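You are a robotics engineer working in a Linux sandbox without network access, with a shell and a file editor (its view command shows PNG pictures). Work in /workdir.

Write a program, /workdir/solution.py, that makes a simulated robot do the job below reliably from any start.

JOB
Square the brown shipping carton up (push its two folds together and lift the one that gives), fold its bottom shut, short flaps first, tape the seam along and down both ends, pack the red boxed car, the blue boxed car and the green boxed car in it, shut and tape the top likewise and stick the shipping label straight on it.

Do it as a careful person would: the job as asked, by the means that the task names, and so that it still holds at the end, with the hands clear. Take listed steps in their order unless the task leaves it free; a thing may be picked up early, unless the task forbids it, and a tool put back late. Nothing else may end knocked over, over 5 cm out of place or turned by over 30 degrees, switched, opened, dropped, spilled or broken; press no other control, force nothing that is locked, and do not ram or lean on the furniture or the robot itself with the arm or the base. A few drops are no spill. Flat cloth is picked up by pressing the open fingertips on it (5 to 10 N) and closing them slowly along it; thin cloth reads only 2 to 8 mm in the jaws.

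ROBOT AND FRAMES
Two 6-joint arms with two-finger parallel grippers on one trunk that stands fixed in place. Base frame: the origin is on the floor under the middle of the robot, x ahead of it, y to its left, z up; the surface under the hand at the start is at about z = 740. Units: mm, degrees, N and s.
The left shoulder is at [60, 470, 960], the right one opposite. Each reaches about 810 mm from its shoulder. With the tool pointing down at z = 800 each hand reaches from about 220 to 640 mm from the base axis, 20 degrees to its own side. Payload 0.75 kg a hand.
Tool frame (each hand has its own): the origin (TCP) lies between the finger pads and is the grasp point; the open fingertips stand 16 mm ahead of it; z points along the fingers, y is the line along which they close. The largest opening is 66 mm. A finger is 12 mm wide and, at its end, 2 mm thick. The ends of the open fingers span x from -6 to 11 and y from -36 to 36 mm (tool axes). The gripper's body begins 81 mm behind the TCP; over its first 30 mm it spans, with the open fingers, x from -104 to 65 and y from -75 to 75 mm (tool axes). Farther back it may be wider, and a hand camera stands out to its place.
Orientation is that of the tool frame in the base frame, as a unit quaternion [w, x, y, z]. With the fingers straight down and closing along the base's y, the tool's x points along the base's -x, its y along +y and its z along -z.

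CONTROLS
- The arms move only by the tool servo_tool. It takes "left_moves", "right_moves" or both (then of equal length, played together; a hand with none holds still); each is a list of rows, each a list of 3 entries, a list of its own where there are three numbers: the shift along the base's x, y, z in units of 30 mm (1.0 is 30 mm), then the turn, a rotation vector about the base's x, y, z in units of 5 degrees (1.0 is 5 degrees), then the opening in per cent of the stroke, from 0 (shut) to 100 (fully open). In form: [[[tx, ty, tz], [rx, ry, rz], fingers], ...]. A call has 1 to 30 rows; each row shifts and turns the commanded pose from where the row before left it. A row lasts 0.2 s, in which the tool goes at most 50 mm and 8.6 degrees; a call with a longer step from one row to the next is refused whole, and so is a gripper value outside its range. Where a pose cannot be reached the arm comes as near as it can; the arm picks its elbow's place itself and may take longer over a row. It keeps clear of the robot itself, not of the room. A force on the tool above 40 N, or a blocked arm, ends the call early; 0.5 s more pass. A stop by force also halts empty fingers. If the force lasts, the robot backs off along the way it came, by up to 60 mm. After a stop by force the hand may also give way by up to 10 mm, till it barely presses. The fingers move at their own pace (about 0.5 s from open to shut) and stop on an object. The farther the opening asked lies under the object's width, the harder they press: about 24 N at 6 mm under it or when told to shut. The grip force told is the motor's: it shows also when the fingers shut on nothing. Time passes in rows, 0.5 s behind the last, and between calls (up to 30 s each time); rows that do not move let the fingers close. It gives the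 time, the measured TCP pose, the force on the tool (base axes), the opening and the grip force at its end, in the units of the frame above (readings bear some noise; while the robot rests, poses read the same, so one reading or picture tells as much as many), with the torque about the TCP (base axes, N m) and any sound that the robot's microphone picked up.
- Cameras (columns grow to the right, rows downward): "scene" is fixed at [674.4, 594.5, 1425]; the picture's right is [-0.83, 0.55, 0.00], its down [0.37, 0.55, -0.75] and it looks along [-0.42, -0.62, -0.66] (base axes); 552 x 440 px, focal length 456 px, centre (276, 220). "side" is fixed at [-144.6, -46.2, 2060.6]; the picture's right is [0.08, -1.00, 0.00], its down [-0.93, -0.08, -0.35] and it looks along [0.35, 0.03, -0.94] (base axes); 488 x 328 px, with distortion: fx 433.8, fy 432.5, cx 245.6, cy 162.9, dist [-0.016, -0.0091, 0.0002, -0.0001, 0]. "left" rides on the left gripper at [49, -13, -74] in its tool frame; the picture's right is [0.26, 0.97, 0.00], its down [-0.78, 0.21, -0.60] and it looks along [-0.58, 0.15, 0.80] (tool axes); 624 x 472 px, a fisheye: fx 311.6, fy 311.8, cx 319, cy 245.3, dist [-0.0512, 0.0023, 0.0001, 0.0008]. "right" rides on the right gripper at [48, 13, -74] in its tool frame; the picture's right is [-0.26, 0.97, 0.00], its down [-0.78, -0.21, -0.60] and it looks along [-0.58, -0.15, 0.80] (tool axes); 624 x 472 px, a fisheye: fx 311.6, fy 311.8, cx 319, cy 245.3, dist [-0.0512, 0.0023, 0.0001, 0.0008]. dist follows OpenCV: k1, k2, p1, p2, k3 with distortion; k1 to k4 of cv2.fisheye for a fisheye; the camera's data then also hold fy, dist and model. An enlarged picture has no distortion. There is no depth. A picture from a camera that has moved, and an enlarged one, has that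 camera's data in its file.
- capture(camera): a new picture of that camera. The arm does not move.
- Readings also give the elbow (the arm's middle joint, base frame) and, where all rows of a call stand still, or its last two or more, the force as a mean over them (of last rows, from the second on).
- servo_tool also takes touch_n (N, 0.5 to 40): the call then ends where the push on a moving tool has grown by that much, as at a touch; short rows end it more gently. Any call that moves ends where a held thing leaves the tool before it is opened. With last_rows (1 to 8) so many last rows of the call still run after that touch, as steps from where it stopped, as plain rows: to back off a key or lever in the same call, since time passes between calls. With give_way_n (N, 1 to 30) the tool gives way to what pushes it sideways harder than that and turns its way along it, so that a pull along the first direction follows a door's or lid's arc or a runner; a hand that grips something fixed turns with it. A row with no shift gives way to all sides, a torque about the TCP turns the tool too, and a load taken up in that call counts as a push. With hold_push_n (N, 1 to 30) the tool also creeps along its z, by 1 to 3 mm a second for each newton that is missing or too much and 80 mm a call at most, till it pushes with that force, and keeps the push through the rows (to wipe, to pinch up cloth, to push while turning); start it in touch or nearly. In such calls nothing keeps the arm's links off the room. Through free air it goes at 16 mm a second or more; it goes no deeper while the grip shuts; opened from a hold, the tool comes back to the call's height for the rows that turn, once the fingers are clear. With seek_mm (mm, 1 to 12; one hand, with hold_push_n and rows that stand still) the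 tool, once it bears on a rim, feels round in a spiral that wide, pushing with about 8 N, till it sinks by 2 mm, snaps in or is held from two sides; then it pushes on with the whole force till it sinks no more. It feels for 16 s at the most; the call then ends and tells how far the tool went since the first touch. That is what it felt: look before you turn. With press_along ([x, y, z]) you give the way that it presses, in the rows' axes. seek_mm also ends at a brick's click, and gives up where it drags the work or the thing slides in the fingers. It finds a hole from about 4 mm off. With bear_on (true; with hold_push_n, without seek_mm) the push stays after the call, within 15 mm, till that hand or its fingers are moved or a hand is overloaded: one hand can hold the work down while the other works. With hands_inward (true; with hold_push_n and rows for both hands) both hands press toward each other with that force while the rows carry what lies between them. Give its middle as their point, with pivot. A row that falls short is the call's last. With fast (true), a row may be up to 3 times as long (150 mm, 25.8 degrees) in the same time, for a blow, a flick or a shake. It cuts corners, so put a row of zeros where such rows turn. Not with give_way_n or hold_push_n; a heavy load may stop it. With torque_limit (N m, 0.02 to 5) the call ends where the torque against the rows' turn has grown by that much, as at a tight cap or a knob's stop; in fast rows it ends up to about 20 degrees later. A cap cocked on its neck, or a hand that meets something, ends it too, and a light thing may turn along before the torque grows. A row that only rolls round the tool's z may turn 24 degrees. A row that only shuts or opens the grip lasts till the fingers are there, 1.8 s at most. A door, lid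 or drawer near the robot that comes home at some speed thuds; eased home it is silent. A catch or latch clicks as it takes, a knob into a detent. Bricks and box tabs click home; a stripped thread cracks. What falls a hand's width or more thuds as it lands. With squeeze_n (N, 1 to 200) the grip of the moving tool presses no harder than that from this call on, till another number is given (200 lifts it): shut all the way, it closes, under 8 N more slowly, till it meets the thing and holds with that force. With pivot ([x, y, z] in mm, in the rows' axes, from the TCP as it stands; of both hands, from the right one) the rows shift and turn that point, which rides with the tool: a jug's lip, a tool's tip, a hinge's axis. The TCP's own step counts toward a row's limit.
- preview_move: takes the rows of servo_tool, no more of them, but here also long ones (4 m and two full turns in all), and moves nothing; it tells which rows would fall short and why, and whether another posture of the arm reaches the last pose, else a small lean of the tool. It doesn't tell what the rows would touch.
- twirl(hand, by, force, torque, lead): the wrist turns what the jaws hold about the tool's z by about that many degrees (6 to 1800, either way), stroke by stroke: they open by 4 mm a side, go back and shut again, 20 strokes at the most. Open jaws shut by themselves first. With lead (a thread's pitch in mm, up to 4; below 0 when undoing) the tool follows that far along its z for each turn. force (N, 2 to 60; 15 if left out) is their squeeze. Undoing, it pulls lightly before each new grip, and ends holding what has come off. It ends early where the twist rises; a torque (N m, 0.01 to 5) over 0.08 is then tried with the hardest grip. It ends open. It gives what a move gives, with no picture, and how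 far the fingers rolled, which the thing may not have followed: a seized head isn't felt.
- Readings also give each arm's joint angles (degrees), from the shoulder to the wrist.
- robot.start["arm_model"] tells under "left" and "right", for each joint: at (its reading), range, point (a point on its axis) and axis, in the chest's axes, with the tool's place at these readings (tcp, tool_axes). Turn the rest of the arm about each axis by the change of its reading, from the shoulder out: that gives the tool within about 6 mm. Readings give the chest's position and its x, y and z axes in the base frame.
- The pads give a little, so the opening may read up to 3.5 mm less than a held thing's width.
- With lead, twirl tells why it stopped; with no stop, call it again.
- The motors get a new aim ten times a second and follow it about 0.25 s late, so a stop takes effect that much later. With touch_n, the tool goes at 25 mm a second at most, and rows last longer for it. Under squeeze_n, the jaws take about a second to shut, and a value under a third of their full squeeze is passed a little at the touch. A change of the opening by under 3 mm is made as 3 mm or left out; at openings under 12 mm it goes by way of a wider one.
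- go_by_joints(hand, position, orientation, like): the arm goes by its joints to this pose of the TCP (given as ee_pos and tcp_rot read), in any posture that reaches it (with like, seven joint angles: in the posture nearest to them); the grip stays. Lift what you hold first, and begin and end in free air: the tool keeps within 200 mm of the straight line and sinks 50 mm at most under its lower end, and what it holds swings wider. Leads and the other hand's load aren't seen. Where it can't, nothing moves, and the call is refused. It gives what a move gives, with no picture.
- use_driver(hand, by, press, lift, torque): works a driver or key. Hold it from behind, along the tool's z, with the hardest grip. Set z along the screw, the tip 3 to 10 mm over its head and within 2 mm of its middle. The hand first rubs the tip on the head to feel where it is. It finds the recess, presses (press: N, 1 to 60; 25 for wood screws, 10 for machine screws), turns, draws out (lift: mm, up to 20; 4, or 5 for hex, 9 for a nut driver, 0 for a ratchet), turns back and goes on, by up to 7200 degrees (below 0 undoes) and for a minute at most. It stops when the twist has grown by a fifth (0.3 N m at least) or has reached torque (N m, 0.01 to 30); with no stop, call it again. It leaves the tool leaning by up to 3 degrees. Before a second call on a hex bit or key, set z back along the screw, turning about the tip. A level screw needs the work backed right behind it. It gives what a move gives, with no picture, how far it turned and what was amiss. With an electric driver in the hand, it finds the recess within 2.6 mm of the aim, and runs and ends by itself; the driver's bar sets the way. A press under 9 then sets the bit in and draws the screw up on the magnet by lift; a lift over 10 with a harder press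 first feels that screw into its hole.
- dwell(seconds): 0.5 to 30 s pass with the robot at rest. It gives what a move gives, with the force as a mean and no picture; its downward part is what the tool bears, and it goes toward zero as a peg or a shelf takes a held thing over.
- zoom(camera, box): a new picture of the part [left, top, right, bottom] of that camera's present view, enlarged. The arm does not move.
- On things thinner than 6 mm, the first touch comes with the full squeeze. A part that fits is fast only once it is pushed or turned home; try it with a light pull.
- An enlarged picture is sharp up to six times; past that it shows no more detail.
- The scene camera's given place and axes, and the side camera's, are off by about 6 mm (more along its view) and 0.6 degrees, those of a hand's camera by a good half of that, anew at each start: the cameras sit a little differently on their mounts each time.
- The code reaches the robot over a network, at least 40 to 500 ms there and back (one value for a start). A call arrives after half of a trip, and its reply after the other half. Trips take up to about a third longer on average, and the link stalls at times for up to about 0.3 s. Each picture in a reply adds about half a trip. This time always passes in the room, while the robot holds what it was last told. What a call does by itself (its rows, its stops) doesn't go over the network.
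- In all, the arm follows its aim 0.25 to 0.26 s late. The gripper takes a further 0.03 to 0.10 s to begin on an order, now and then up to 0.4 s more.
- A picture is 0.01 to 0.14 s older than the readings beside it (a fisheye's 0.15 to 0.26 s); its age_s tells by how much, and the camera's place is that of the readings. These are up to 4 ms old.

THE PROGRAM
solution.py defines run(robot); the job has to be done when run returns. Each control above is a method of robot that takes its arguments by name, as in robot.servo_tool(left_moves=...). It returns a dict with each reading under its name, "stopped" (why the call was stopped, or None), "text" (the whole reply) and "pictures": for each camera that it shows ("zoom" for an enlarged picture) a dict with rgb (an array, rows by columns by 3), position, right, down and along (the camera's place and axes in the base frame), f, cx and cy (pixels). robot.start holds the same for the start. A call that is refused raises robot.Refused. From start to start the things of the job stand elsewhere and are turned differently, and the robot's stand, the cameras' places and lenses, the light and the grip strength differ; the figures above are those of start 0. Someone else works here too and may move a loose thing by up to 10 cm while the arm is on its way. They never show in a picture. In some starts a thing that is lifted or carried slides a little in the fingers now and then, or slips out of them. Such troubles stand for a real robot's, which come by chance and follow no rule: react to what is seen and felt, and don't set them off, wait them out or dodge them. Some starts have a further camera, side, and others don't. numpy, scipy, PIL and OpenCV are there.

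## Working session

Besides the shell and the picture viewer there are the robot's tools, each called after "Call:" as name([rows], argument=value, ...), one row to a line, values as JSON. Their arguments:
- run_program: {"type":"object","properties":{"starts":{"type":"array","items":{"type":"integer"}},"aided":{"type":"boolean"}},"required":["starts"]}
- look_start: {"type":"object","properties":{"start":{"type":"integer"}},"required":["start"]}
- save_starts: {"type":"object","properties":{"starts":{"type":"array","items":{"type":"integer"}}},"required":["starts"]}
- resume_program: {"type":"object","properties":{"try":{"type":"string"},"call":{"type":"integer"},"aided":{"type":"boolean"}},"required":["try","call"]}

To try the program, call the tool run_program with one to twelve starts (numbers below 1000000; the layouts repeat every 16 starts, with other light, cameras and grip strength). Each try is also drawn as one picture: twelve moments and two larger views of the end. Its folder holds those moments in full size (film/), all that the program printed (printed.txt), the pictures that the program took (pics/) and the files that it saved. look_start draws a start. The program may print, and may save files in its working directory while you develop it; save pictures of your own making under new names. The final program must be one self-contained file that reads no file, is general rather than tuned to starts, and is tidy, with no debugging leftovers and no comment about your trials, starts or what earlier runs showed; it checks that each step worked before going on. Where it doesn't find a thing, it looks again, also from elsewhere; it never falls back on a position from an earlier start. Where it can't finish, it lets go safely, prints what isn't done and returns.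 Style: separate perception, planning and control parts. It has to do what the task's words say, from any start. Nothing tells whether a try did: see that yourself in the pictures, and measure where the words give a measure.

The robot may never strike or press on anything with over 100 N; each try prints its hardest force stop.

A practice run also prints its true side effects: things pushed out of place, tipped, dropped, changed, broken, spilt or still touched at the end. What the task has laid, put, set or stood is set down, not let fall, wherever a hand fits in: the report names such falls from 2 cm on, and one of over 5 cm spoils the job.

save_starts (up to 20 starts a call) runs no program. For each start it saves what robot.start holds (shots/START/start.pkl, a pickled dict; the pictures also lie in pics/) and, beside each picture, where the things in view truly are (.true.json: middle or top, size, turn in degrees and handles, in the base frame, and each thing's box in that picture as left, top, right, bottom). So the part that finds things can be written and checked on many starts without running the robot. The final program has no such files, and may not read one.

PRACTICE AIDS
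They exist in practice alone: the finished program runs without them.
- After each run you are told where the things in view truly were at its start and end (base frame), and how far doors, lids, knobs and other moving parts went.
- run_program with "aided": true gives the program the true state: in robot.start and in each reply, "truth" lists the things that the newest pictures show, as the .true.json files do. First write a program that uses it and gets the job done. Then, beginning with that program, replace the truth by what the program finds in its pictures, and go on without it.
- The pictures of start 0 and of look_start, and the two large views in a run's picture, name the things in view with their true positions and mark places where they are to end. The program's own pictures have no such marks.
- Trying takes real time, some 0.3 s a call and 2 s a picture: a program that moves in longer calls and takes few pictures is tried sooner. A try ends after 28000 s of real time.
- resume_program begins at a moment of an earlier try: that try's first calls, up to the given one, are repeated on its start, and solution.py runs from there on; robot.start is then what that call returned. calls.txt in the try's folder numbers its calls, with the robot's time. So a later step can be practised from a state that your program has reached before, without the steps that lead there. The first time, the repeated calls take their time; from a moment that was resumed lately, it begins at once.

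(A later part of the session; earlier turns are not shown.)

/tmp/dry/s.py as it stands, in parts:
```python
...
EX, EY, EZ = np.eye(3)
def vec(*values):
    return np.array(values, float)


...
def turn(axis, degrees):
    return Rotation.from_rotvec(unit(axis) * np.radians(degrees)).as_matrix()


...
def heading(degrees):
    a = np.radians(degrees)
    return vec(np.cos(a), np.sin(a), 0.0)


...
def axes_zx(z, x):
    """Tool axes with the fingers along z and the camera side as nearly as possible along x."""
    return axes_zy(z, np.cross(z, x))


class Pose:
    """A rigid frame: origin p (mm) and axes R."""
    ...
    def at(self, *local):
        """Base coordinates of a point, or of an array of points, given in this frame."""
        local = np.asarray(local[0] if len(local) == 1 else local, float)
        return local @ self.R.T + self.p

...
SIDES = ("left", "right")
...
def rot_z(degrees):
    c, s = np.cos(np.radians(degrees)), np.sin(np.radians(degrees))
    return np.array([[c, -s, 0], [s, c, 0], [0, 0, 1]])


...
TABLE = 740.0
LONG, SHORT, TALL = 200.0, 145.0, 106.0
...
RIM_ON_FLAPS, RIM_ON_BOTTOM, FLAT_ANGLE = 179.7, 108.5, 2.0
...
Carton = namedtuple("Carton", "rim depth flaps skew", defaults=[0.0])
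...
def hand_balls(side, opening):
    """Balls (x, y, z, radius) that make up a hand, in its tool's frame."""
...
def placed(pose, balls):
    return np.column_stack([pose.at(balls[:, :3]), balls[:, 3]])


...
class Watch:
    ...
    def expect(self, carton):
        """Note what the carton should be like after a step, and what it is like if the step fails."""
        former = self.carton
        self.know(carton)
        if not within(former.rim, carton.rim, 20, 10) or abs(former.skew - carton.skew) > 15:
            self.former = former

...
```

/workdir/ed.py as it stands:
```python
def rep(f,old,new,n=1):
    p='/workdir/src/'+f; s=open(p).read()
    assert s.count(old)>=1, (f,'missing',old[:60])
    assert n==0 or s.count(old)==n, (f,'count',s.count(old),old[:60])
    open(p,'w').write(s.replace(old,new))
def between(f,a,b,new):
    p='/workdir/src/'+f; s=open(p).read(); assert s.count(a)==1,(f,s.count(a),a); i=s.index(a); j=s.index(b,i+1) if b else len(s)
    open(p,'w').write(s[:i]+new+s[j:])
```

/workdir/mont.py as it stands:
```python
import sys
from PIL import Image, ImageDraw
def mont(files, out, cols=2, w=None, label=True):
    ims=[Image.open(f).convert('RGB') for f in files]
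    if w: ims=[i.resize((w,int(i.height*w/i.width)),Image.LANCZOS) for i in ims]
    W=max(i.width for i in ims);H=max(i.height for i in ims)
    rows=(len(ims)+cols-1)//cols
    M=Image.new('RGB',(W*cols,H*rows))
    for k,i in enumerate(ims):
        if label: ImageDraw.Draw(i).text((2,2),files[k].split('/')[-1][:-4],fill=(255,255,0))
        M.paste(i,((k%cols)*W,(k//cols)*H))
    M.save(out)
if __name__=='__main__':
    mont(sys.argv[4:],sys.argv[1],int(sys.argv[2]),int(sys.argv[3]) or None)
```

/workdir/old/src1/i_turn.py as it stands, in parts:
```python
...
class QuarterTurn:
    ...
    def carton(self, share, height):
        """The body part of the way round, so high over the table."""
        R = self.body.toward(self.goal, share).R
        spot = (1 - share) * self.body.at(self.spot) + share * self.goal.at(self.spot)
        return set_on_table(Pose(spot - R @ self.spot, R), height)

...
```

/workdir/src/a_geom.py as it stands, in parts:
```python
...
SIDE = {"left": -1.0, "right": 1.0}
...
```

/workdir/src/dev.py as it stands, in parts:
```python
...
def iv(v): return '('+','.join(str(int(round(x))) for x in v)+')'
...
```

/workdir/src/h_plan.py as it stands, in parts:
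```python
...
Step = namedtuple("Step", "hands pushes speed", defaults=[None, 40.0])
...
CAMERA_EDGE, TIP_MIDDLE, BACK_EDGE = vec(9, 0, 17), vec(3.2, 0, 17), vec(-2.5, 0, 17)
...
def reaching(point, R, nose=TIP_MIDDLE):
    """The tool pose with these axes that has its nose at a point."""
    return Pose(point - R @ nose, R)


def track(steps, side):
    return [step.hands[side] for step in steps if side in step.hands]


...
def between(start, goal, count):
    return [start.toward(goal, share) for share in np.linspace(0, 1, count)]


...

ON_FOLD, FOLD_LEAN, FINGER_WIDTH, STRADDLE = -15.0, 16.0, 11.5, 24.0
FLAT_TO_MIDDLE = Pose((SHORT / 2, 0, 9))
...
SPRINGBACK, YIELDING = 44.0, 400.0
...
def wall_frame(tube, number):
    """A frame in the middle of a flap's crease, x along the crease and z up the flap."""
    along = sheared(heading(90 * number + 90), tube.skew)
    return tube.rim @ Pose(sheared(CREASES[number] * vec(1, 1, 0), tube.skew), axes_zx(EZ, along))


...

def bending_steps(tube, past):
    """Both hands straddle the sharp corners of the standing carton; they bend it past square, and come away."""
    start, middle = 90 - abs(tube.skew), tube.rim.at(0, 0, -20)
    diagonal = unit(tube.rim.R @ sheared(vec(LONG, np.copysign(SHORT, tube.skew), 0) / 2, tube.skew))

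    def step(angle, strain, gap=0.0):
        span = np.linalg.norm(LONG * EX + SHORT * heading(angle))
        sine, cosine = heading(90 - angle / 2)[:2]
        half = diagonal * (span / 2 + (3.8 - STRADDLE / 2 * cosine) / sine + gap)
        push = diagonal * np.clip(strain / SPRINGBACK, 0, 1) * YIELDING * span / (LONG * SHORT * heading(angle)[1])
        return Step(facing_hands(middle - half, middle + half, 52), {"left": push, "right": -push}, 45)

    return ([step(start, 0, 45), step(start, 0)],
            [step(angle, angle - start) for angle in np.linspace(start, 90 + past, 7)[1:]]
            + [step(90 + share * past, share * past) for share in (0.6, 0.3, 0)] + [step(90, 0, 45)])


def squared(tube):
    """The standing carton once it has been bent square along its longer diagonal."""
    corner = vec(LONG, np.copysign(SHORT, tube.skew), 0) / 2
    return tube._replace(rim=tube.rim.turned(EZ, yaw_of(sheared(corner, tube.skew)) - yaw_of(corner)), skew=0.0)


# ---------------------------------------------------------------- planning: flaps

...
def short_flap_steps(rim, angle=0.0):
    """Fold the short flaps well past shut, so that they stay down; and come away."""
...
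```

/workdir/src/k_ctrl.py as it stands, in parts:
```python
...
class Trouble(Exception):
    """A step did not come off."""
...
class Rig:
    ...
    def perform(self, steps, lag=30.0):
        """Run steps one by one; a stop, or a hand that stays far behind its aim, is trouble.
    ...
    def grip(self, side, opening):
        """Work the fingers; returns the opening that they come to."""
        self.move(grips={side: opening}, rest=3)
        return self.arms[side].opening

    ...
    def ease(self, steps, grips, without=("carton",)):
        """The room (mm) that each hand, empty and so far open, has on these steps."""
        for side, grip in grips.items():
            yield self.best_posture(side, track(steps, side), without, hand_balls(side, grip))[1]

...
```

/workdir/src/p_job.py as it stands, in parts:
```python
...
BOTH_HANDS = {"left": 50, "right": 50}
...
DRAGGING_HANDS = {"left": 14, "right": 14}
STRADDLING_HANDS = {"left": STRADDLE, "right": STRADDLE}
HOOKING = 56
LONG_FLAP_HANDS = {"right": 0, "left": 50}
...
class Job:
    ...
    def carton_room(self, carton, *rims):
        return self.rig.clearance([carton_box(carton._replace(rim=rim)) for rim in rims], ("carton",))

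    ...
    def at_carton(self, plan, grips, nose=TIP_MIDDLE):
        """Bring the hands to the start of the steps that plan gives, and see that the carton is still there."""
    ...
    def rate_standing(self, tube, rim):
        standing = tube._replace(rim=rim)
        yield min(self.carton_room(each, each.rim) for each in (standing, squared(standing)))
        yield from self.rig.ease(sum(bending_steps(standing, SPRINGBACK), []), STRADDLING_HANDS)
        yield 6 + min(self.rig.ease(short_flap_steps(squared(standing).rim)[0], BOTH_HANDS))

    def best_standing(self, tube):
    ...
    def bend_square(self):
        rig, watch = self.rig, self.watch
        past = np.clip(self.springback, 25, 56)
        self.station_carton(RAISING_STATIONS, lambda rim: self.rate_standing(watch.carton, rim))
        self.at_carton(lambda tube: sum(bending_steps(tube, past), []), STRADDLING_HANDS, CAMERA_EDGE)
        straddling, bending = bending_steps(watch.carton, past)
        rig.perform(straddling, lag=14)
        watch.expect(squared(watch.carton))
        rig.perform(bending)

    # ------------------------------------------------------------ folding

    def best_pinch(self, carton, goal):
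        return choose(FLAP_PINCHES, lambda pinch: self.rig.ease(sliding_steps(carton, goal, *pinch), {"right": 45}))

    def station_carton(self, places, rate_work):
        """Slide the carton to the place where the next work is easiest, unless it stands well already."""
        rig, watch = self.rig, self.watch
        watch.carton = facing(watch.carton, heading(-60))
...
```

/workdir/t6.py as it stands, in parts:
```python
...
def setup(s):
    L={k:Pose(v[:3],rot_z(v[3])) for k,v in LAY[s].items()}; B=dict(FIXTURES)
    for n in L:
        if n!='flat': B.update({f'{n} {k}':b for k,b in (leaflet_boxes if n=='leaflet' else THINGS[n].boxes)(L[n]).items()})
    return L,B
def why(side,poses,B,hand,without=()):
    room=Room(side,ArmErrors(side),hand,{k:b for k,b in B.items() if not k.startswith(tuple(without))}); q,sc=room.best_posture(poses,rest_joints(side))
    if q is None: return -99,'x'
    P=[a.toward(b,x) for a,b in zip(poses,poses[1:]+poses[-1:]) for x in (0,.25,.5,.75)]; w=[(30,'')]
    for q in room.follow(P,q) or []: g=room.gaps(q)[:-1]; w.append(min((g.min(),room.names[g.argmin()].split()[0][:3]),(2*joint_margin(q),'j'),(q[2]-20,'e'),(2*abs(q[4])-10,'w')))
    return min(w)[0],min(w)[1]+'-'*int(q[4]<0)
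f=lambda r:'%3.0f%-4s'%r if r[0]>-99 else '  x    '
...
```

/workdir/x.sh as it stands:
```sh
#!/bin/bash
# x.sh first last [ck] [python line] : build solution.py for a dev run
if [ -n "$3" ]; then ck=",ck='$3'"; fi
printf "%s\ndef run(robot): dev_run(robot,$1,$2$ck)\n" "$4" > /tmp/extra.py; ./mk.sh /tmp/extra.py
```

```bash
cd /workdir && cat runs/105_start12/log.txt | cut -c1-900 | tail -22; cd runs/105_start12; python3 ../../mont.py /workdir/m.png 4 480 f0[0-9]scene.png f1[01]scene.png
```

```text
   do stand_up 2339 #121 (1,1,4) (-2,0,1) (1,0,1) (-4,0,-15)
   grip left 40 40.5
   do stand_up 2341 #123 (0,2,2)
  carton 0125l,0127r (356,-31,920)-91 d (1,-6,0) (0,0,0,0) skew39 a0.80 | lw=52.3 err(-17,-46) 0
  CK call 128
  chose best_place (356,-31,920)-91 19
  fit carton_stayed card 0134l,0135r (357,-28,920)-92 d [ 1.4  3.1 -0.3] a0.72 
   do bend_square 2349 #143 (0,0,0)/(1,1,0)[t285 a52 y-33,-32 tip90 tw90] (1,-1,0)/(0,0,1)[t287 a52 y-33,-32 tip90 tw90]
  TROUBLE 156 a hand strayed from its way @ run:2923 square_up:2228 bend_square:2351 perf:2842 perform:1684
   do bend_square 2351 #159 (0,-1,0)/(-3,4,1)[t290 a50 y-32,-31 tip90 tw90] (-4,-5,1)/(-10,13,2)[t292 a52 y-32,-31 tip90 tw90] (-9,-9,1)/(-18,23,2)[t295 a60 y-32,-32 tip90 tw90] (-14,-13,1)/(-29,33,2)[t297 a69 y-32,-32 tip90 tw90]
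    ! 160 servo_tool stopped in row 1 (right hand): the held thing left the tool; the commanded pose is now the measured one []
   grip left 55.6 55.7
  carton 0164l,0166r (355,-24,920)-96 d (-1,8,0) (0,0,0,0) skew29 a0.78 | lw=63.3 err(-13,-33) -0
  CK call 167
  chose best_place (355,-24,920)-96 12
  fit carton_stayed card 0172l,0173r (355,-22,920)-96 d [ 0.4  1.6 -0.1] a0.85 
   do bend_square 2349 #181 (0,1,-1)/(-1,0,1)[t320 a63 y-34,-32 tip90 tw90] (0,1,-3)/(1,1,2)[t322 a63 y-36,-31 tip90 tw90]
    ! 190 servo_tool stopped in row 3 (right hand): the held thing left the tool; the commanded pose is now the measured one []
   do bend_square 2351 #222 (-1,0,-3)/(-1,1,2)[t325 a70 y-36,-31 tip90 tw90] (-2,-1,-3)/(-2,2,1)[t327 a81 y-36,-31 tip90 tw90] (-2,1,-4)/(1,-3,-6)[t330 a99 y-37,-33 tip89 tw90] (-3,2,-6)/(-2,-3,-8)[t332 a113 y-39,-41 tip90 tw90] (-2,1,-7)/(-1,-2,-9)[t334 a125 y-40,-42 tip90 tw90] (-2,0,-6)/(-3,-1,-8)[t336 a135 y-38,-41 tip90 tw90] (-1,3,-6)/(0,-3,-8)[t338 a120 y-38,-41 tip90 tw90] (-2,2,-6)/(-1,-3,-9)[t340 a107 y-39,-41 tip90 tw90] (-2,2,-7)/(-3,-2,-8)[t342 a95 y-40,-41 tip90 tw90] (-1,3,-7)/(-3,-1,-8)[t345 a93 y-40,-41 tip90 tw90]
  carton 0224l,0226r (366,-24,920)-110 d (11,-1,0) (0,0,0,0) skew-0 a0.84 | lw=92.9 err(1,3) 0
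  CK call 227
END call 228 clock 354.3 cpu 23
```

```bash
cd /workdir && cat src/f_space.py t6.py && sed -n 1,200p dry.py | head -120
```

```text
# ---------------------------------------------------------------- planning: room and routes

class Box:
    """A block about the origin of a frame."""

    def __init__(self, frame, size):
        self.frame, self.half = frame, np.asarray(size, float) / 2

    @classmethod
    def between(cls, frame, low, high):
        return cls(frame @ Pose(np.add(low, high) / 2), np.subtract(high, low))

    def balls(self, spacing=22.0):
        """Balls (x, y, z, radius) that fill the block."""
        radius = min(self.half.min(), spacing * 0.7)
        axes = [np.linspace(-h, h, int(np.ceil(2 * h / spacing)) + 1) for h in self.half - radius]
        points = self.frame.at(np.stack(np.meshgrid(*axes), -1).reshape(-1, 3))
        return np.column_stack([points, np.full(len(points), radius)])


FIXTURES = {"table": Box.between(Pose(), (150, -1500, 600), (1500, 1500, TABLE)),
            "robot": Box.between(Pose(), (-400, -700, 700), (178, 700, 848)),
            "table left": Box.between(Pose(), (150, 620, 700), (1500, 1500, TABLE + 60)),
            "table right": Box.between(Pose(), (150, -1500, 700), (1500, -560, TABLE + 60))}


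def hand_balls(side, opening):
    """Balls (x, y, z, radius) that make up a hand, in its tool's frame."""
    finger = [(0, 1.2, 15.5, 1.5), (7, 1.2, 15.5, 1.5), (-1, 3, 8, 3.3), (7, 3, 8, 3.3), (-4, 6, -3, 6), (7, 6, -3, 6),
              (-7, 10, -17, 9), (7, 10, -17, 9), (-10, 15, -34, 12), (9, 15, -34, 12), (-15, 18, -56, 13),
              (16, 18, -56, 13)]
    balls = [(x, s * (opening / 2 + y), z, r) for x, y, z, r in finger for s in (-1, 1)]
    balls += [(x, y, -86, 18) for x in (-15, 8) for y in np.linspace(-60, 60, 7)]
    balls += [(-52, 0, -110, 20), (-72, 0, -100, 24), (-84, 0, -108, 24), (28, 10 * SIDE[side], -84, 10),
              (48.5, 13 * SIDE[side], -74, 14)]
    return np.array(balls + [(0, 0, z, 35) for z in (-120, -147, -174, -198)], float)


def placed(pose, balls):
    return np.column_stack([pose.at(balls[:, :3]), balls[:, 3]])


def arm_balls(side, joints, errors, hand):
    """Balls that make up an arm with its hand, in the base frame."""
    elbow, wrist, tool = arm_chain(side, joints + errors.zeros)
    links = np.concatenate([np.linspace(wrist, elbow, 9)[1:], np.linspace(elbow, shoulder(side), 6)[1:3]])
    return np.concatenate([placed(tool, hand), np.column_stack([links, np.full(len(links), 36.0)])])


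class Room:
    """What one arm has to keep clear of: blocks, and the balls of the other arm."""

    def __init__(self, side, errors, hand, boxes, balls=None):
        self.side, self.errors, self.hand, self.balls = side, errors, hand, balls
        self.boxes, self.names = boxes, list(boxes)
        self.axes = np.array([box.frame.R for box in boxes.values()])
        self.middles = np.array([box.frame.p for box in boxes.values()])[:, None]
        self.halves = np.array([box.half for box in boxes.values()])[:, None]

    def block_gaps(self, balls):
        beyond = np.abs((balls[:, :3] - self.middles) @ self.axes) - self.halves
        outside = np.sqrt((np.maximum(beyond, 0) ** 2).sum(-1)) + np.minimum(beyond.max(-1), 0)
        return (outside - balls[:, 3]).min(1)

    def gaps(self, joints):
        """The least distance to each block and, last, to the other arm."""
        own, other = arm_balls(self.side, joints, self.errors, self.hand), np.inf
        if self.balls is not None:
            other = (cdist(own[:, :3], self.balls[:, :3]) - own[:, 3:] - self.balls[:, 3]).min()
        return np.append(self.block_gaps(own), other)

    def follow(self, poses, joints):
        """The postures along a row of tool poses; None where a joint's end or the straight wrist is met."""
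        postures = []
        for pose in poses:
            following = self.errors.joints(pose, joints)
            if (following is None or joint_margin(following) < 3 or following[2] < 22 or abs(following[4]) < WRIST_BENT
                    or np.abs(following - joints).max() > 45):
                return None
            postures.append(following)
            joints = following
        return postures

    def best_posture(self, poses, present):
        """The posture at the first of these poses from which the arm follows them best, and the room it then has."""
        poses = [a.toward(b, share) for a, b in zip(poses, poses[1:] + poses[-1:])
                 for share in np.arange(0, 1, 1 / np.ceil(max(np.divide(a.gap(b), (40, 15))) + 1e-6))]
        best = (None, -np.inf)
        for first in self.errors.solutions(poses[0]):
            postures = self.follow(poses, first)
            if postures:
                score = min(min(self.gaps(q).min(), 2 * joint_margin(q), q[2] - 20, 2 * abs(q[4]) - 10, 30)
                            for q in postures)
                score -= np.abs(first - present).sum() / 200 + 10 * (first[4] < 0)
                best = max(best, (first, score), key=lambda pair: pair[1])
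        return best

    def route(self, start, goal, margin=28.0):
        """Postures that lead from start to goal, as far from all things as margin or the two ends; else None."""
        ends = [(q, self.gaps(q)) for q in (start, goal)]
        reach = vec(9, 9, 7, 4, 4.5, 2.5)

        def free(q):
            needed = np.min([np.maximum(gaps - 1.5, -8) + 0.2 * max(0, np.linalg.norm((q - end) * reach) - 25)
                             for end, gaps in ends], axis=0)
            return q[2] > 21 and (self.gaps(q) >= np.minimum(margin, needed)).all()

        def joined(a, b):
            count = int(np.linalg.norm((b - a) * reach) / 20) + 2
            shares = np.linspace(0, 1, count)[1:]
            return all(free(a + share * (b - a)) for share in np.append(shares[count // 2::4], shares))

        return [goal] if joined(start, goal) else self.shortened(self.searched(start, goal, joined, reach), joined)

    def exits(self, joints):
        """Postures straight above and behind the tool."""
        tool = self.errors.tool(joints)
        found = [self.errors.joints(tool.shifted(way * mm), joints)
                 for mm in (60, 130) for way in (EZ, -tool.z, unit(EZ - tool.z))]
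        return [q for q in found if q is not None and joint_margin(q) > 2 and q[4] * joints[4] > 0]

    def searched(self, start, goal, joined, reach):
        """Grow a tree of postures from either end till they meet."""
        trees = [[[end]] + [[end, q] for q in self.exits(end) if joined(end, q)] for end in (start, goal)]
        for out, home in product(*trees):
            if joined(out[-1], home[-1]):
                return out + home[::-1]
        chance = np.random.default_rng(1)
        low = np.maximum(np.minimum(start, goal) - vec(35, 45, 45, 60, 50, 50), JOINT_LOW + vec(3, 3, 22, 3, 3, 3))
        high = np.minimum(np.maximum(start, goal) + vec(20, 15, 30, 60, 50, 50), JOINT_HIGH - vec(3, 3, 20, 3, 3, 3))

        def nearest(tree, q):
            return tree[int(np.linalg.norm((np.array([branch[-1] for branch in tree]) - q) * reach, axis=1).argmin())]

        for attempt in range(1500):
            grown, other = trees[attempt % 2], trees[1 - attempt % 2]
            toward = chance.uniform(low, high)
            branch = nearest(grown, toward)
            step = toward - branch[-1]
            q = branch[-1] + step * min(1, chance.uniform(40, 260) / np.linalg.norm(step * reach))
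            if joined(branch[-1], q):
                grown.append(branch + [q])
                meeting = nearest(other, q)
                if joined(q, meeting[-1]):
                    return (grown[-1] + meeting[::-1])[::-1 if attempt % 2 else 1]
        return None

    @staticmethod
    def shortened(path, joined):
        if path is None:
            return None
        at, kept = 0, []
        while at < len(path) - 1:
            at = next((k for k in range(len(path) - 1, at + 1, -1) if joined(path[at], path[k])), at + 1)
            kept.append(path[at])
        return kept
from tl import *
LAY=pickle.load(open('layouts.pkl','rb'))
def setup(s):
    L={k:Pose(v[:3],rot_z(v[3])) for k,v in LAY[s].items()}; B=dict(FIXTURES)
    for n in L:
        if n!='flat': B.update({f'{n} {k}':b for k,b in (leaflet_boxes if n=='leaflet' else THINGS[n].boxes)(L[n]).items()})
    return L,B
def why(side,poses,B,hand,without=()):
    room=Room(side,ArmErrors(side),hand,{k:b for k,b in B.items() if not k.startswith(tuple(without))}); q,sc=room.best_posture(poses,rest_joints(side))
    if q is None: return -99,'x'
    P=[a.toward(b,x) for a,b in zip(poses,poses[1:]+poses[-1:]) for x in (0,.25,.5,.75)]; w=[(30,'')]
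    for q in room.follow(P,q) or []: g=room.gaps(q)[:-1]; w.append(min((g.min(),room.names[g.argmin()].split()[0][:3]),(2*joint_margin(q),'j'),(q[2]-20,'e'),(2*abs(q[4])-10,'w')))
    return min(w)[0],min(w)[1]+'-'*int(q[4]<0)
f=lambda r:'%3.0f%-4s'%r if r[0]>-99 else '  x    '
if __name__=='__main__':
  for s in range(16):
    L,B=setup(s); flat=L['flat']; o=f'{s:2d} L'
    for lean in (20,10,0,-10):
        o+=f(why('left',[beside_folds(flat,8,h,h,lean)['left'] for h in (50,3)],B,hand_balls('left',50),('table',)))
    o+=' R'
    for lean in (20,14,8,0):
        o+=f(why('right',[beside_folds(flat,8,50,50,lean)['right'],beside_folds(flat,8,4,4,lean)['right']]+track(opening_steps(flat,4,6,lean),'right'),B,hand_balls('right',50),('table',)))
    print(o)
"""kinematic dry run of the job in stored layouts: python3 dry.py 0 1 2 [-v]"""
import sys,os,glob,pickle,time,traceback,json,numpy as np
SRC=''.join(open(f).read() for f in sorted(glob.glob('/workdir/src/[a-z]_*.py')))+open('/workdir/src/dev.py').read()
os.makedirs('/tmp/dry',exist_ok=True); open('/tmp/dry/s.py','w').write(SRC); os.chdir('/tmp/dry')
LAY=pickle.load(open('/workdir/layouts.pkl','rb')); V='-v' in sys.argv
def one(s):
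    G={}; exec(compile(SRC,'/tmp/dry/s.py','exec'),G); globals().update({k:G[k] for k in('Pose','rot_z','vec','iv','Watch','Rig','SIDES')}); G['DRY']=True; out=[]
    G['log']=lambda *a: out.append(' '.join(map(str,a)))
    L={k:Pose(v[:3],rot_z(v[3])) for k,v in LAY[s%16].items()}
    if s>=16:
        rng=np.random.default_rng(s)
        for k in L:
            if k!='leaflet' and rng.random()<.35:
                for _ in range(50):
                    P=L[k].shifted(G['heading'](rng.uniform(0,360))*rng.uniform(30,100)); bx=lambda n,f:[G['carton_box'](G['lying_tube'](f,2))] if n=='flat' else list((G['leaflet_boxes'] if n=='leaflet' else G['THINGS'][n].boxes)(f).values())
                    room=G['Room']('left',None,None,{f'{n}{i}':b for n in L if n!=k for i,b in enumerate(bx(n,L[n]))}); B=np.concatenate([b.balls() for b in bx(k,P)])
                    if room.block_gaps(B).min()>15 and B[:,0].min()>190 and abs(B[:,1]).max()<520: out.append(f'  moved {k} {iv(P.p)}'); L[k]=P; break
    class Mock:
        class Refused(Exception): pass
        def __init__(m): m.t=0; m.q={k:G['rest_joints'](k) for k in SIDES}; m.o={k:66 for k in SIDES}; m.warn={}; m.start=m.reply(); m.start['pictures']={}
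        def reply(m):
            r={'stopped':None,'text':'heard: rip','clock':round(m.t)}
            for k,q in m.q.items():
                T=G['arm_chain'](k,q)[2]; r.update({k+'_ee_pos':T.p,k+'_tcp_rot':G['to_quat'](T.R),k+'_joint angles':np.insert(q,2,0),k+'_ft_force':[0,0,0],k+'_opening':m.o[k]})
            return r
        def servo_tool(m,**kw):
            m.t+=.8+.2*len(kw.get('left_moves',kw.get('right_moves'))); rig=G['J'].rig; fr=[f.name for f in traceback.extract_stack()]
            for k,a in rig.arms.items():
                if k+'_moves' not in kw: continue
                q=m.q[k]=a.posture; m.o[k]=max(a.grip,50 if ('take_car' in fr or a.load) and k=='left' else 22 if k=='right' and('take_gun' in fr or a.load) else 2)
                room=rig.room(k,('carton','table')); g=room.gaps(q); nm=(room.names+['arm'])[g.argmin()]
                who=[f for f in fr if f in dir(G['Job']) or f in('fold','roll','slide')][-1]
                if g.min()<3 and not('reach_for' in fr or 'take_gun' in fr or 'stick_label' in fr and 'feeder' in nm or 'take_car' in fr or 'set_down' in fr and nm.startswith(('gun','red','blue','green'))) and (k,nm,who) not in m.warn: m.warn[k,nm,who]=1; out.append(f'  WARN {who} {k} {nm} {g.min():.0f}')
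            return m.reply()
        def dwell(m,seconds): m.t+=seconds; return m.reply()
        def go_by_joints(m,hand,like,**k):
            m.t+=3; m.q[hand]=np.delete(like,2)
            if len(G['J'].rig.arms[hand].burden): out.append(f'  WARN swing while holding {hand}')
            return m.reply()
    def survey(w):
        w.know(G['lying_tube'](L['flat'],2)); w.note('leaflet',L['leaflet'],G['leaflet_boxes'])
        for n in G['THINGS']: w.note(n,L[n])
    def find(w,n):
        L[n]=w.places[n]
        if not w.look_from(G['THINGS'][n].side,L[n].p,G['THINGS'][n].distance,62): out.append('  WARN no view of '+n)
        w.note(n,L[n]); return L[n]
    Watch.survey=survey; Watch.find=find; Watch.stayed=Watch.carton_stayed=lambda *a:True; G['mean_vote']=lambda v,*a:(v or out.append('  WARN no view '+a[0])) and 1 or 0; Watch.in_hand=lambda w,s,sh,held,*a:held
    Rig.look=lambda rig,c:type('V',(),dict(pose=rig.arms[c].pose@G['hand_camera'](c)))
    G['fit_tube']=G['fit_carton']=lambda views,e:(e,1 if len(views)>1 else 0); G['best_shift']=G['sighted_flat']=lambda v,e:e; G['fit_on_table']=lambda v,s,f,*a:G['Fit'](f,0,1)
    G['agreement']=lambda *a:1
    m=Mock(); t0=time.time()
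    try: G['dev_run'](m,0,int(os.environ.get('LAST',99)))
    except Exception: out.append(''.join(traceback.format_exc().splitlines(True)[-9:]))
    out=[l for i,l in enumerate(out) if (V or l not in out[:i]) and not l.startswith('    !')]; tr=[i for i,l in enumerate(out) if 'TROUBLE' in l]; out=out if V or not tr else out[:tr[0]+1]+out[-1:]
    if V: print('\n'.join(out))
    else: print(s,f'{m.t:.0f}s cpu{time.time()-t0:.0f}',' '.join(l.split(None,2)[2].replace(' ',':') for l in out if l.startswith('  chose') and '-c' in sys.argv),*['\n   '+l.strip() for l in out if not l.startswith(('  chose','STAGE','   grip','END','    !'))],flush=True)
for a in sys.argv[1:]:
    if a[0]!='-':
        for s in (range(*map(int,a.split(':'))) if ':' in a else [int(a)]): one(s)
```

```bash
cd /workdir && cat > /tmp/e.py <<'E'
from ed import *
between('h_plan.py','def bending_steps(tube, past):','# ---------------------------------------------------------------- planning: flaps','''def bending_steps(tube, past, cameras=(1, -1)):
    """Both hands go round the standing carton's short flaps by its blunt corners; pinching them, they pull it past square."""
    sense, start = np.copysign(1, tube.skew), abs(tube.skew)

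    def step(skew, strain=0.0, inward=0.0, back=0.0):
        hands = {}
        for side, number, camera in zip(SIDES, (2, 0), cameras):
            flap = wall_frame(tube._replace(skew=sense * skew), number) @ Pose(inward * EY, turn(EX, 12))
            hands[side] = flap @ reaching(vec(-sense * OFF_MIDDLE, 0, 42 + back), axes_zx(-EZ, camera * EX))
        apart = hands["right"].at(TIP_MIDDLE) - hands["left"].at(TIP_MIDDLE)
        pull = apart * min(strain / SPRINGBACK, 1) * YIELDING / (2 * OFF_MIDDLE * LONG * heading(skew)[0])
        return Step(hands, {"left": -pull, "right": pull})

    return ([step(start, 0, 10, 55), step(start, 0, 10)],
            [step(skew, start - skew) for skew in np.linspace(start, -past, 7)]
            + [step(-share * past, share * past) for share in (0.6, 0.3, 0)], [step(0, 0, 10), step(0, 0, 10, 55)])


''')
rep('h_plan.py','ON_FOLD, FOLD_LEAN, FINGER_WIDTH, STRADDLE = -15.0, 16.0, 11.5, 24.0','ON_FOLD, FOLD_LEAN, FINGER_WIDTH, OFF_MIDDLE = -15.0, 16.0, 11.5, 40.0')
rep('p_job.py','STRADDLING_HANDS = {"left": STRADDLE, "right": STRADDLE}\n','')
E
PYTHONPATH=. python3 /tmp/e.py; cat > /tmp/t.py <<'E'
from t6 import *
L,B=setup(1)
B={k:v for k,v in B.items() if k.startswith(('table','robot','leaflet'))}
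for skew in (38,-10):
  for cams in ((1,1),(-1,-1)):
    print(skew,cams)
    for x in (330,380,420):
      o=''
      for y in (45,-60):
        for yaw in (-80,-92,-108):
          tube=Carton(Pose((x,y,TABLE+RIM_ON_FLAPS),rot_z(yaw)),RIM_ON_FLAPS,np.zeros(4),skew); st=sum(bending_steps(tube,44,cams),[])
          o+=''.join(f(why(s,track(st,s),B,hand_balls(s,45))) for s in SIDES)+'|'
      print(x,o)
for skew in (45,38,10,-10):
 for cams in ((1,-1),(-1,1),(1,1),(-1,-1)):
  tube=Carton(Pose((380,0,TABLE+RIM_ON_FLAPS),rot_z(-92)),RIM_ON_FLAPS,np.zeros(4),skew); st=sum(bending_steps(tube,44,cams),[])
  g=[]
  for s in st:
    a,b=(placed(s.hands[k],hand_balls(k,45)) for k in SIDES); g.append((cdist(a[:,:3],b[:,:3])-a[:,3:]-b[:,3]).min())
  print(skew,cams,iv(g), iv([np.linalg.norm(s.pushes['left']) for s in st]))
E
PYTHONPATH=. python3 /tmp/t.py 2>&1 | head -60
```

```text
Traceback (most recent call last):
  File "/tmp/t.py", line 1, in <module>
    from t6 import *
  File "/workdir/t6.py", line 1, in <module>
    from tl import *
  File "/workdir/tl.py", line 2, in <module>
    exec(''.join(open(f).read() for f in sorted(glob.glob('/workdir/src/[a-z]_*.py')))+open('/workdir/src/dev.py').read())
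    ~~~~^^^^^^^^^^^^^^^^^^^^^^^^^^^^^^^^^^^^^^^^^^^^^^^^^^^^^^^^^^^^^^^^^^^^^^^^^^^^^^^^^^^^^^^^^^^^^^^^^^^^^^^^^^^^^^^^^^
  File "<string>", line 7, in <module>
ModuleNotFoundError: No module named 'cv2'
```

```bash
cd /workdir && echo "PP=$PYTHONPATH"; cat dr.sh; PYTHONPATH=.:$PYTHONPATH python3 /tmp/t.py 2>&1 | head -60
```

```text
#!/bin/bash
# dr.sh a b [cut] [flags] : dry runs on two cores
m=$(( ($1+$2)/2 )); export OMP_NUM_THREADS=1 OPENBLAS_NUM_THREADS=1; python3 dry.py $1:$m $4 > /tmp/d1.txt & python3 dry.py $m:$2 $4 > /tmp/d2.txt; wait; cat /tmp/d1.txt /tmp/d2.txt | cut -c1-${3:-330} | head -90
38 (1, 1)
330  30      x    | 30      x    | 30     30    | 27e     x    |  8e     x    |  x     26j   |
380  30      x    | 30      x    |  8e    30    |  x      x    |  x      x    |  x     15j   |
420  30      x    | 14e     x    |  x     30    |  x      x    |  x      x    |  x      8j   |
38 (-1, -1)
330  15j    30    |  x     30    |  x     30    | 30     30    | 12j    30    |  x     30    |
380   9j    30    |  x     30    |  x     30    |  8e    30    |  x     30    |  x     30    |
420   x     29e   |  x     30    |  x     30    |  x     30    |  x     30    |  x     30    |
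-10 (1, 1)
330  30     29e   | 30     30    | 30     30    | 30     22j   | 30     30    | 30     30    |
380  30      x    | 30     27e   | 30     30    | 30     16j   | 30     30    | 27e    30    |
420  30      x    | 30      2e   | 30     30e   | 30     13j   | 30     30    |  x     30    |
-10 (-1, -1)
330   7j    26e   |  x     30    | 10j-   30    | 28j    30    |  x     30    |  7j-   30    |
380   x      x    |  x     24e   | 11j-   30    | 19j    30    |  x     30    |  8j-   30    |
420   x      x    |  x      x    | 11j-   28e   | 14j    25e   |  x     30    |  x     30    |
45 (1, -1) (63,43,60,83,103,121,141,162,159,158,139,121,103,124) (0,0,0,2,4,6,6,8,10,4,2,0,0,0)
45 (-1, 1) (63,43,60,83,103,121,141,162,159,158,139,121,103,124) (0,0,0,2,4,6,6,8,10,4,2,0,0,0)
45 (1, 1) (58,37,55,83,104,126,149,172,186,168,147,127,109,129) (0,0,0,2,4,6,6,8,10,4,2,0,0,0)
45 (-1, -1) (69,50,67,84,104,117,133,151,150,148,132,117,98,120) (0,0,0,2,4,6,6,8,10,4,2,0,0,0)
38 (1, -1) (73,50,70,93,108,125,144,162,159,158,139,121,103,124) (0,0,0,2,4,6,7,8,10,4,2,0,0,0)
38 (-1, 1) (73,50,70,93,108,125,144,162,159,158,139,121,103,124) (0,0,0,2,4,6,7,8,10,4,2,0,0,0)
38 (1, 1) (71,48,68,93,111,131,153,174,186,168,147,127,109,129) (0,0,0,2,4,6,7,8,10,4,2,0,0,0)
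38 (-1, -1) (76,55,74,93,107,120,136,153,150,148,132,117,98,120) (0,0,0,2,4,6,7,8,10,4,2,0,0,0)
10 (1, -1) (112,89,109,120,132,145,157,161,159,158,139,121,103,124) (0,0,0,1,3,4,6,8,10,4,2,0,0,0)
10 (-1, 1) (112,89,109,120,132,145,157,161,159,158,139,121,103,124) (0,0,0,1,3,4,6,8,10,4,2,0,0,0)
10 (1, 1) (115,92,112,125,139,153,168,181,186,168,147,127,109,129) (0,0,0,1,3,4,6,8,10,4,2,0,0,0)
10 (-1, -1) (111,88,108,116,126,136,147,154,150,148,132,117,98,120) (0,0,0,1,3,4,6,8,10,4,2,0,0,0)
-10 (1, -1) (112,89,109,120,132,145,157,161,159,158,139,121,103,124) (0,0,0,1,3,4,6,8,10,4,2,0,0,0)
-10 (-1, 1) (112,89,109,120,132,145,157,161,159,158,139,121,103,124) (0,0,0,1,3,4,6,8,10,4,2,0,0,0)
-10 (1, 1) (111,88,108,116,126,136,147,154,150,148,132,117,98,120) (0,0,0,1,3,4,6,8,10,4,2,0,0,0)
-10 (-1, -1) (115,92,112,125,139,153,168,181,186,168,147,127,109,129) (0,0,0,1,3,4,6,8,10,4,2,0,0,0)
```

```bash
cd /workdir && cat > /tmp/e.py <<'E'
from ed import *
between('h_plan.py','def bending_steps(tube, past, cameras=(1, -1)):','# ---------------------------------------------------------------- planning: flaps','''def bending_steps(tube, past):
    """Both hands go round the standing carton's short flaps by its blunt corners, pull it past square, and come away."""
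    sense, start = np.copysign(1, tube.skew), abs(tube.skew)

    def step(skew, strain=0.0, inward=0.0, back=0.0):
        hands = {side: wall_frame(tube._replace(skew=sense * skew), number) @ Pose(inward * EY, turn(EX, 12))
                 @ reaching(vec(-sense * OFF_MIDDLE, 0, 42 + back), axes_zx(-EZ, -SIDE[side] * EX))
                 for side, number in zip(SIDES, (2, 0))}
        apart = hands["right"].at(TIP_MIDDLE) - hands["left"].at(TIP_MIDDLE)
        pull = apart * min(strain / SPRINGBACK, 1) * YIELDING / (2 * OFF_MIDDLE * LONG * heading(skew)[0])
        return Step(hands, {"left": -pull, "right": pull})

    return ([step(start, 0, 10, 55), step(start, 0, 10), step(start)],
            [step(skew, start - skew) for skew in np.linspace(start, -past, 7)[1:]]
            + [step(-share * past, share * past) for share in (0.6, 0.3, 0)], [step(0, 0, 10), step(0, 0, 10, 55)])


''')
rep('p_job.py','''        yield min(self.carton_room(each, each.rim) for each in (standing, squared(standing)))
        yield from self.rig.ease(sum(bending_steps(standing, SPRINGBACK), []), STRADDLING_HANDS)
        yield 6 + min(self.rig.ease(short_flap_steps(squared(standing).rim)[0], BOTH_HANDS))
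''','''        yield self.carton_room(standing._replace(skew=SPRINGBACK), rim)
        yield from self.rig.ease(sum(bending_steps(standing, SPRINGBACK), []), BOTH_HANDS)
        yield 6 + min(self.rig.ease(short_flap_steps(rim)[0], BOTH_HANDS))
''')
between('p_job.py','        self.at_carton(lambda tube: sum(bending_steps(tube, past), []), STRADDLING_HANDS, CAMERA_EDGE)','    # ------------------------------------------------------------ folding','''        self.at_carton(lambda tube: sum(bending_steps(tube, past), []), BOTH_HANDS)
        round_flaps, bending, away = bending_steps(watch.carton, past)
        rig.perform(round_flaps[:2], lag=12)
        rig.left.grip = rig.right.grip = 0
        rig.perform(round_flaps[2:])
        if not all(0.5 < rig.grip(side, 0) < 8 for side in SIDES):
            raise Trouble("a flap is not between the fingers")
        watch.expect(watch.carton._replace(skew=0.0))
        rig.perform(bending)
        rig.left.grip = rig.right.grip = 36
        rig.perform(away)

''')
E
python3 /tmp/e.py; grep -n "squared\b" src/*.py | head; grep -n "^SIDE" src/a_geom.py; ./x.sh 2 2 105 "FILM=lambda who,n: who=='bend_square'; PROBE=FILM; CAMS=['scene']; HALF=300"
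```

```text
src/d_shape.py:255:    """The squared carton and its flaps as the pictures show them, and the agreement."""
125:SIDES = ("left", "right")
126:SIDE = {"left": -1.0, "right": 1.0}
```

Call:
resume_program(try="105_start12", call=128, aided=true)

```text
start 12: the program ran to its end; ended at 319 s after 56 calls; force stops 0; side effects: none; picture: runs/106_start12/film.png
truly, at the start (base frame, mm): brown shipping carton middle [374.0, -5.0, 742.0], turned -97.0 degrees; red boxed car middle [241.0, 247.0, 761.0], turned -84.0 degrees; brown shipping carton inside top [327.0, 0.0, 816.0], turned -97.0 degrees; blue boxed car middle [469.0, 177.0, 761.0], turned 89.0 degrees; green boxed car middle [442.0, 316.0, 761.0], turned 145.0 degrees; shipping label middle [527.0, -355.0, 815.0], turned -97.0 degrees; brown shipping carton back wall middle [357.0, -149.0, 751.0], turned to 178.0 degrees (shut 90.0, open 0.0); brown shipping carton back bottom flap middle [268.0, -139.0, 751.0], turned to 0.0 degrees (shut 90.0, open 0.0); brown shipping carton left wall middle [377.0, 22.0, 748.0], turned to 2.0 degrees (shut 90.0, open 0.0); brown shipping carton front bottom flap middle [284.0, 5.0, 742.0], turned to 0.0 degrees (shut 90.0, open 0.0); brown shipping carton back top flap middle [447.0, -159.0, 751.0], turned to 0.0 degrees (shut 90.0, open 0.0); brown shipping carton left bottom flap middle [292.0, 32.0, 748.0], turned to 0.0 degrees (shut 90.0, open 0.0); brown shipping carton front top flap middle [463.0, -15.0, 742.0], turned to 0.0 degrees (shut 90.0, open 0.0); brown shipping carton left top flap middle [463.0, 12.0, 748.0], turned to 0.0 degrees (shut 90.0, open 0.0); carton leaflet middle [668.0, 9.0, 873.0], turned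 -92.0 degrees; red tape gun middle [308.0, -381.0, 769.0], turned -66.0 degrees
truly, at the end (base frame, mm): brown shipping carton middle [279.0, -33.0, 866.0], turned -90.0 degrees; red boxed car middle [241.0, 247.0, 761.0], turned -84.0 degrees; brown shipping carton inside top [353.0, -34.0, 914.0], turned -90.0 degrees; blue boxed car middle [469.0, 177.0, 761.0], turned 89.0 degrees; green boxed car middle [442.0, 316.0, 761.0], turned 145.0 degrees; shipping label middle [527.0, -355.0, 815.0], turned -97.0 degrees; brown shipping carton front bottom flap middle [279.0, -33.0, 957.0], turned to 0.1 degrees (shut 90.0, open 0.0); brown shipping carton right bottom flap middle [353.0, -139.0, 953.0], turned to -3.2 degrees (shut 90.0, open 0.0); brown shipping carton left bottom flap middle [354.0, 68.0, 953.0], turned to -1.3 degrees (shut 90.0, open 0.0); brown shipping carton back bottom flap middle [427.0, -36.0, 957.0], turned to 0.6 degrees (shut 90.0, open 0.0); brown shipping carton right wall middle [353.0, -136.0, 866.0], turned to 89.1 degrees (shut 90.0, open 0.0); brown shipping carton left wall middle [354.0, 67.0, 866.0], turned to 89.1 degrees (shut 90.0, open 0.0); brown shipping carton back wall middle [428.0, -36.0, 866.0], turned to 90.9 degrees (shut 90.0, open 0.0); brown shipping carton right top flap middle [353.0, -136.0, 780.0], turned to -0.0 degrees (shut 90.0, open 0.0); brown shipping carton front top flap middle [280.0, -33.0, 776.0], turned to 1.2 degrees (shut 90.0, open 0.0); brown shipping carton left top flap middle [354.0, 67.0, 780.0], turned to 0.0 degrees (shut 90.0, open 0.0)
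truly, parts that move: brown shipping carton back wall turns from 90 (shut) to 0 (open) degrees: 178 at the start, 45 to 178 on the way, 90.9 at the end; brown shipping carton back bottom flap turns from 90 (shut) to 0 (open) degrees: 0 at the start, -1.5 to 0.6 on the way, 0.6 at the end; brown shipping carton left wall turns from 90 (shut) to 0 (open) degrees: 2 at the start, 2 to 135 on the way, 89.1 at the end; brown shipping carton front bottom flap turns from 90 (shut) to 0 (open) degrees: 0 at the start, 0 to 0.1 on the way, 0.1 at the end; brown shipping carton back top flap turns from 90 (shut) to 0 (open) degrees: 0 at the start, 0 to 0.3 on the way, 0.3 at the end; brown shipping carton left bottom flap turns from 90 (shut) to 0 (open) degrees: 0 at the start, -9.9 to 0 on the way, -1.3 at the end; brown shipping carton front top flap turns from 90 (shut) to 0 (open) degrees: 0 at the start, 0 to 2.4 on the way, 1.2 at the end; brown shipping carton left top flap turns from 90 (shut) to 0 (open) degrees: 0 at the start, 0 to 0 on the way, 0 at the end
```

```bash
cd /workdir && cat runs/106_start12/log.txt | cut -c1-900 | tail -22; cd runs/106_start12; python3 ../../mont.py /workdir/m.png 5 380 f0[0-9]scene.png f1[0-3]scene.png
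```

```text
STAGE 2 squaring the carton up call 128 clock 268.4 cpu 1
  chose best_place (356,-31,920)-91 11
  fit carton_stayed card 0133l,0134r (355,-27,920)-91 d [-0.7  4.  -0.2] a0.68 
   do bend_square 2342 #140 (0,0,0)/(-1,-1,0)[t279 a53 y-148,-147 tip90 tw78] (0,0,2)/(-2,-2,0)[t282 a53 y-91,-94 tip90 tw78]
   do bend_square 2344 #143 (0,1,2)/(-1,-1,3)[t284 a54 y-89,-74 tip86 tw82]
   grip left 0 2.4
   grip right 0 2.4
   do bend_square 2348 #172 (-1,1,1)/(0,-2,4)[t289 a68 y-89,-74 tip86 tw82] (0,2,1)/(0,-1,3)[t291 a83 y-90,-74 tip86 tw82] (-1,2,0)/(4,-2,3)[t293 a98 y-89,-73 tip87 tw81] (0,3,0)/(2,-4,2)[t295 a112 y-90,-74 tip86 tw82] (1,4,-1)/(3,-3,2)[t297 a125 y-90,-73 tip86 tw81] (3,7,-1)/(0,-2,2)[t299 a135 y-90,-73 tip86 tw81] (3,4,-1)/(1,-3,3)[t301 a119 y-90,-73 tip87 tw81] (3,4,-1)/(1,-2,3)[t303 a106 y-90,-73 tip87 tw81] (3,4,0)/(-1,-2,3)[t305 a92 y-90,-74 tip87 tw81]
   do bend_square 2350 #178 (1,1,0)/(-2,-2,1)[t307 a89 y-93,-93 tip90 tw78] (0,1,0)/(-2,0,1)[t310 a89 y-146,-146 tip90 tw78]
  carton 0180l,0182r (355,-37,920)-91 d (-1,-5,0) (0,0,0,0) skew1 a0.78 | ftf=1.2 lbf=-1.3 lw=89.1 rbf=-3.2 err(3,0) -1
  CK call 183
END call 184 clock 319.1 cpu 7
```

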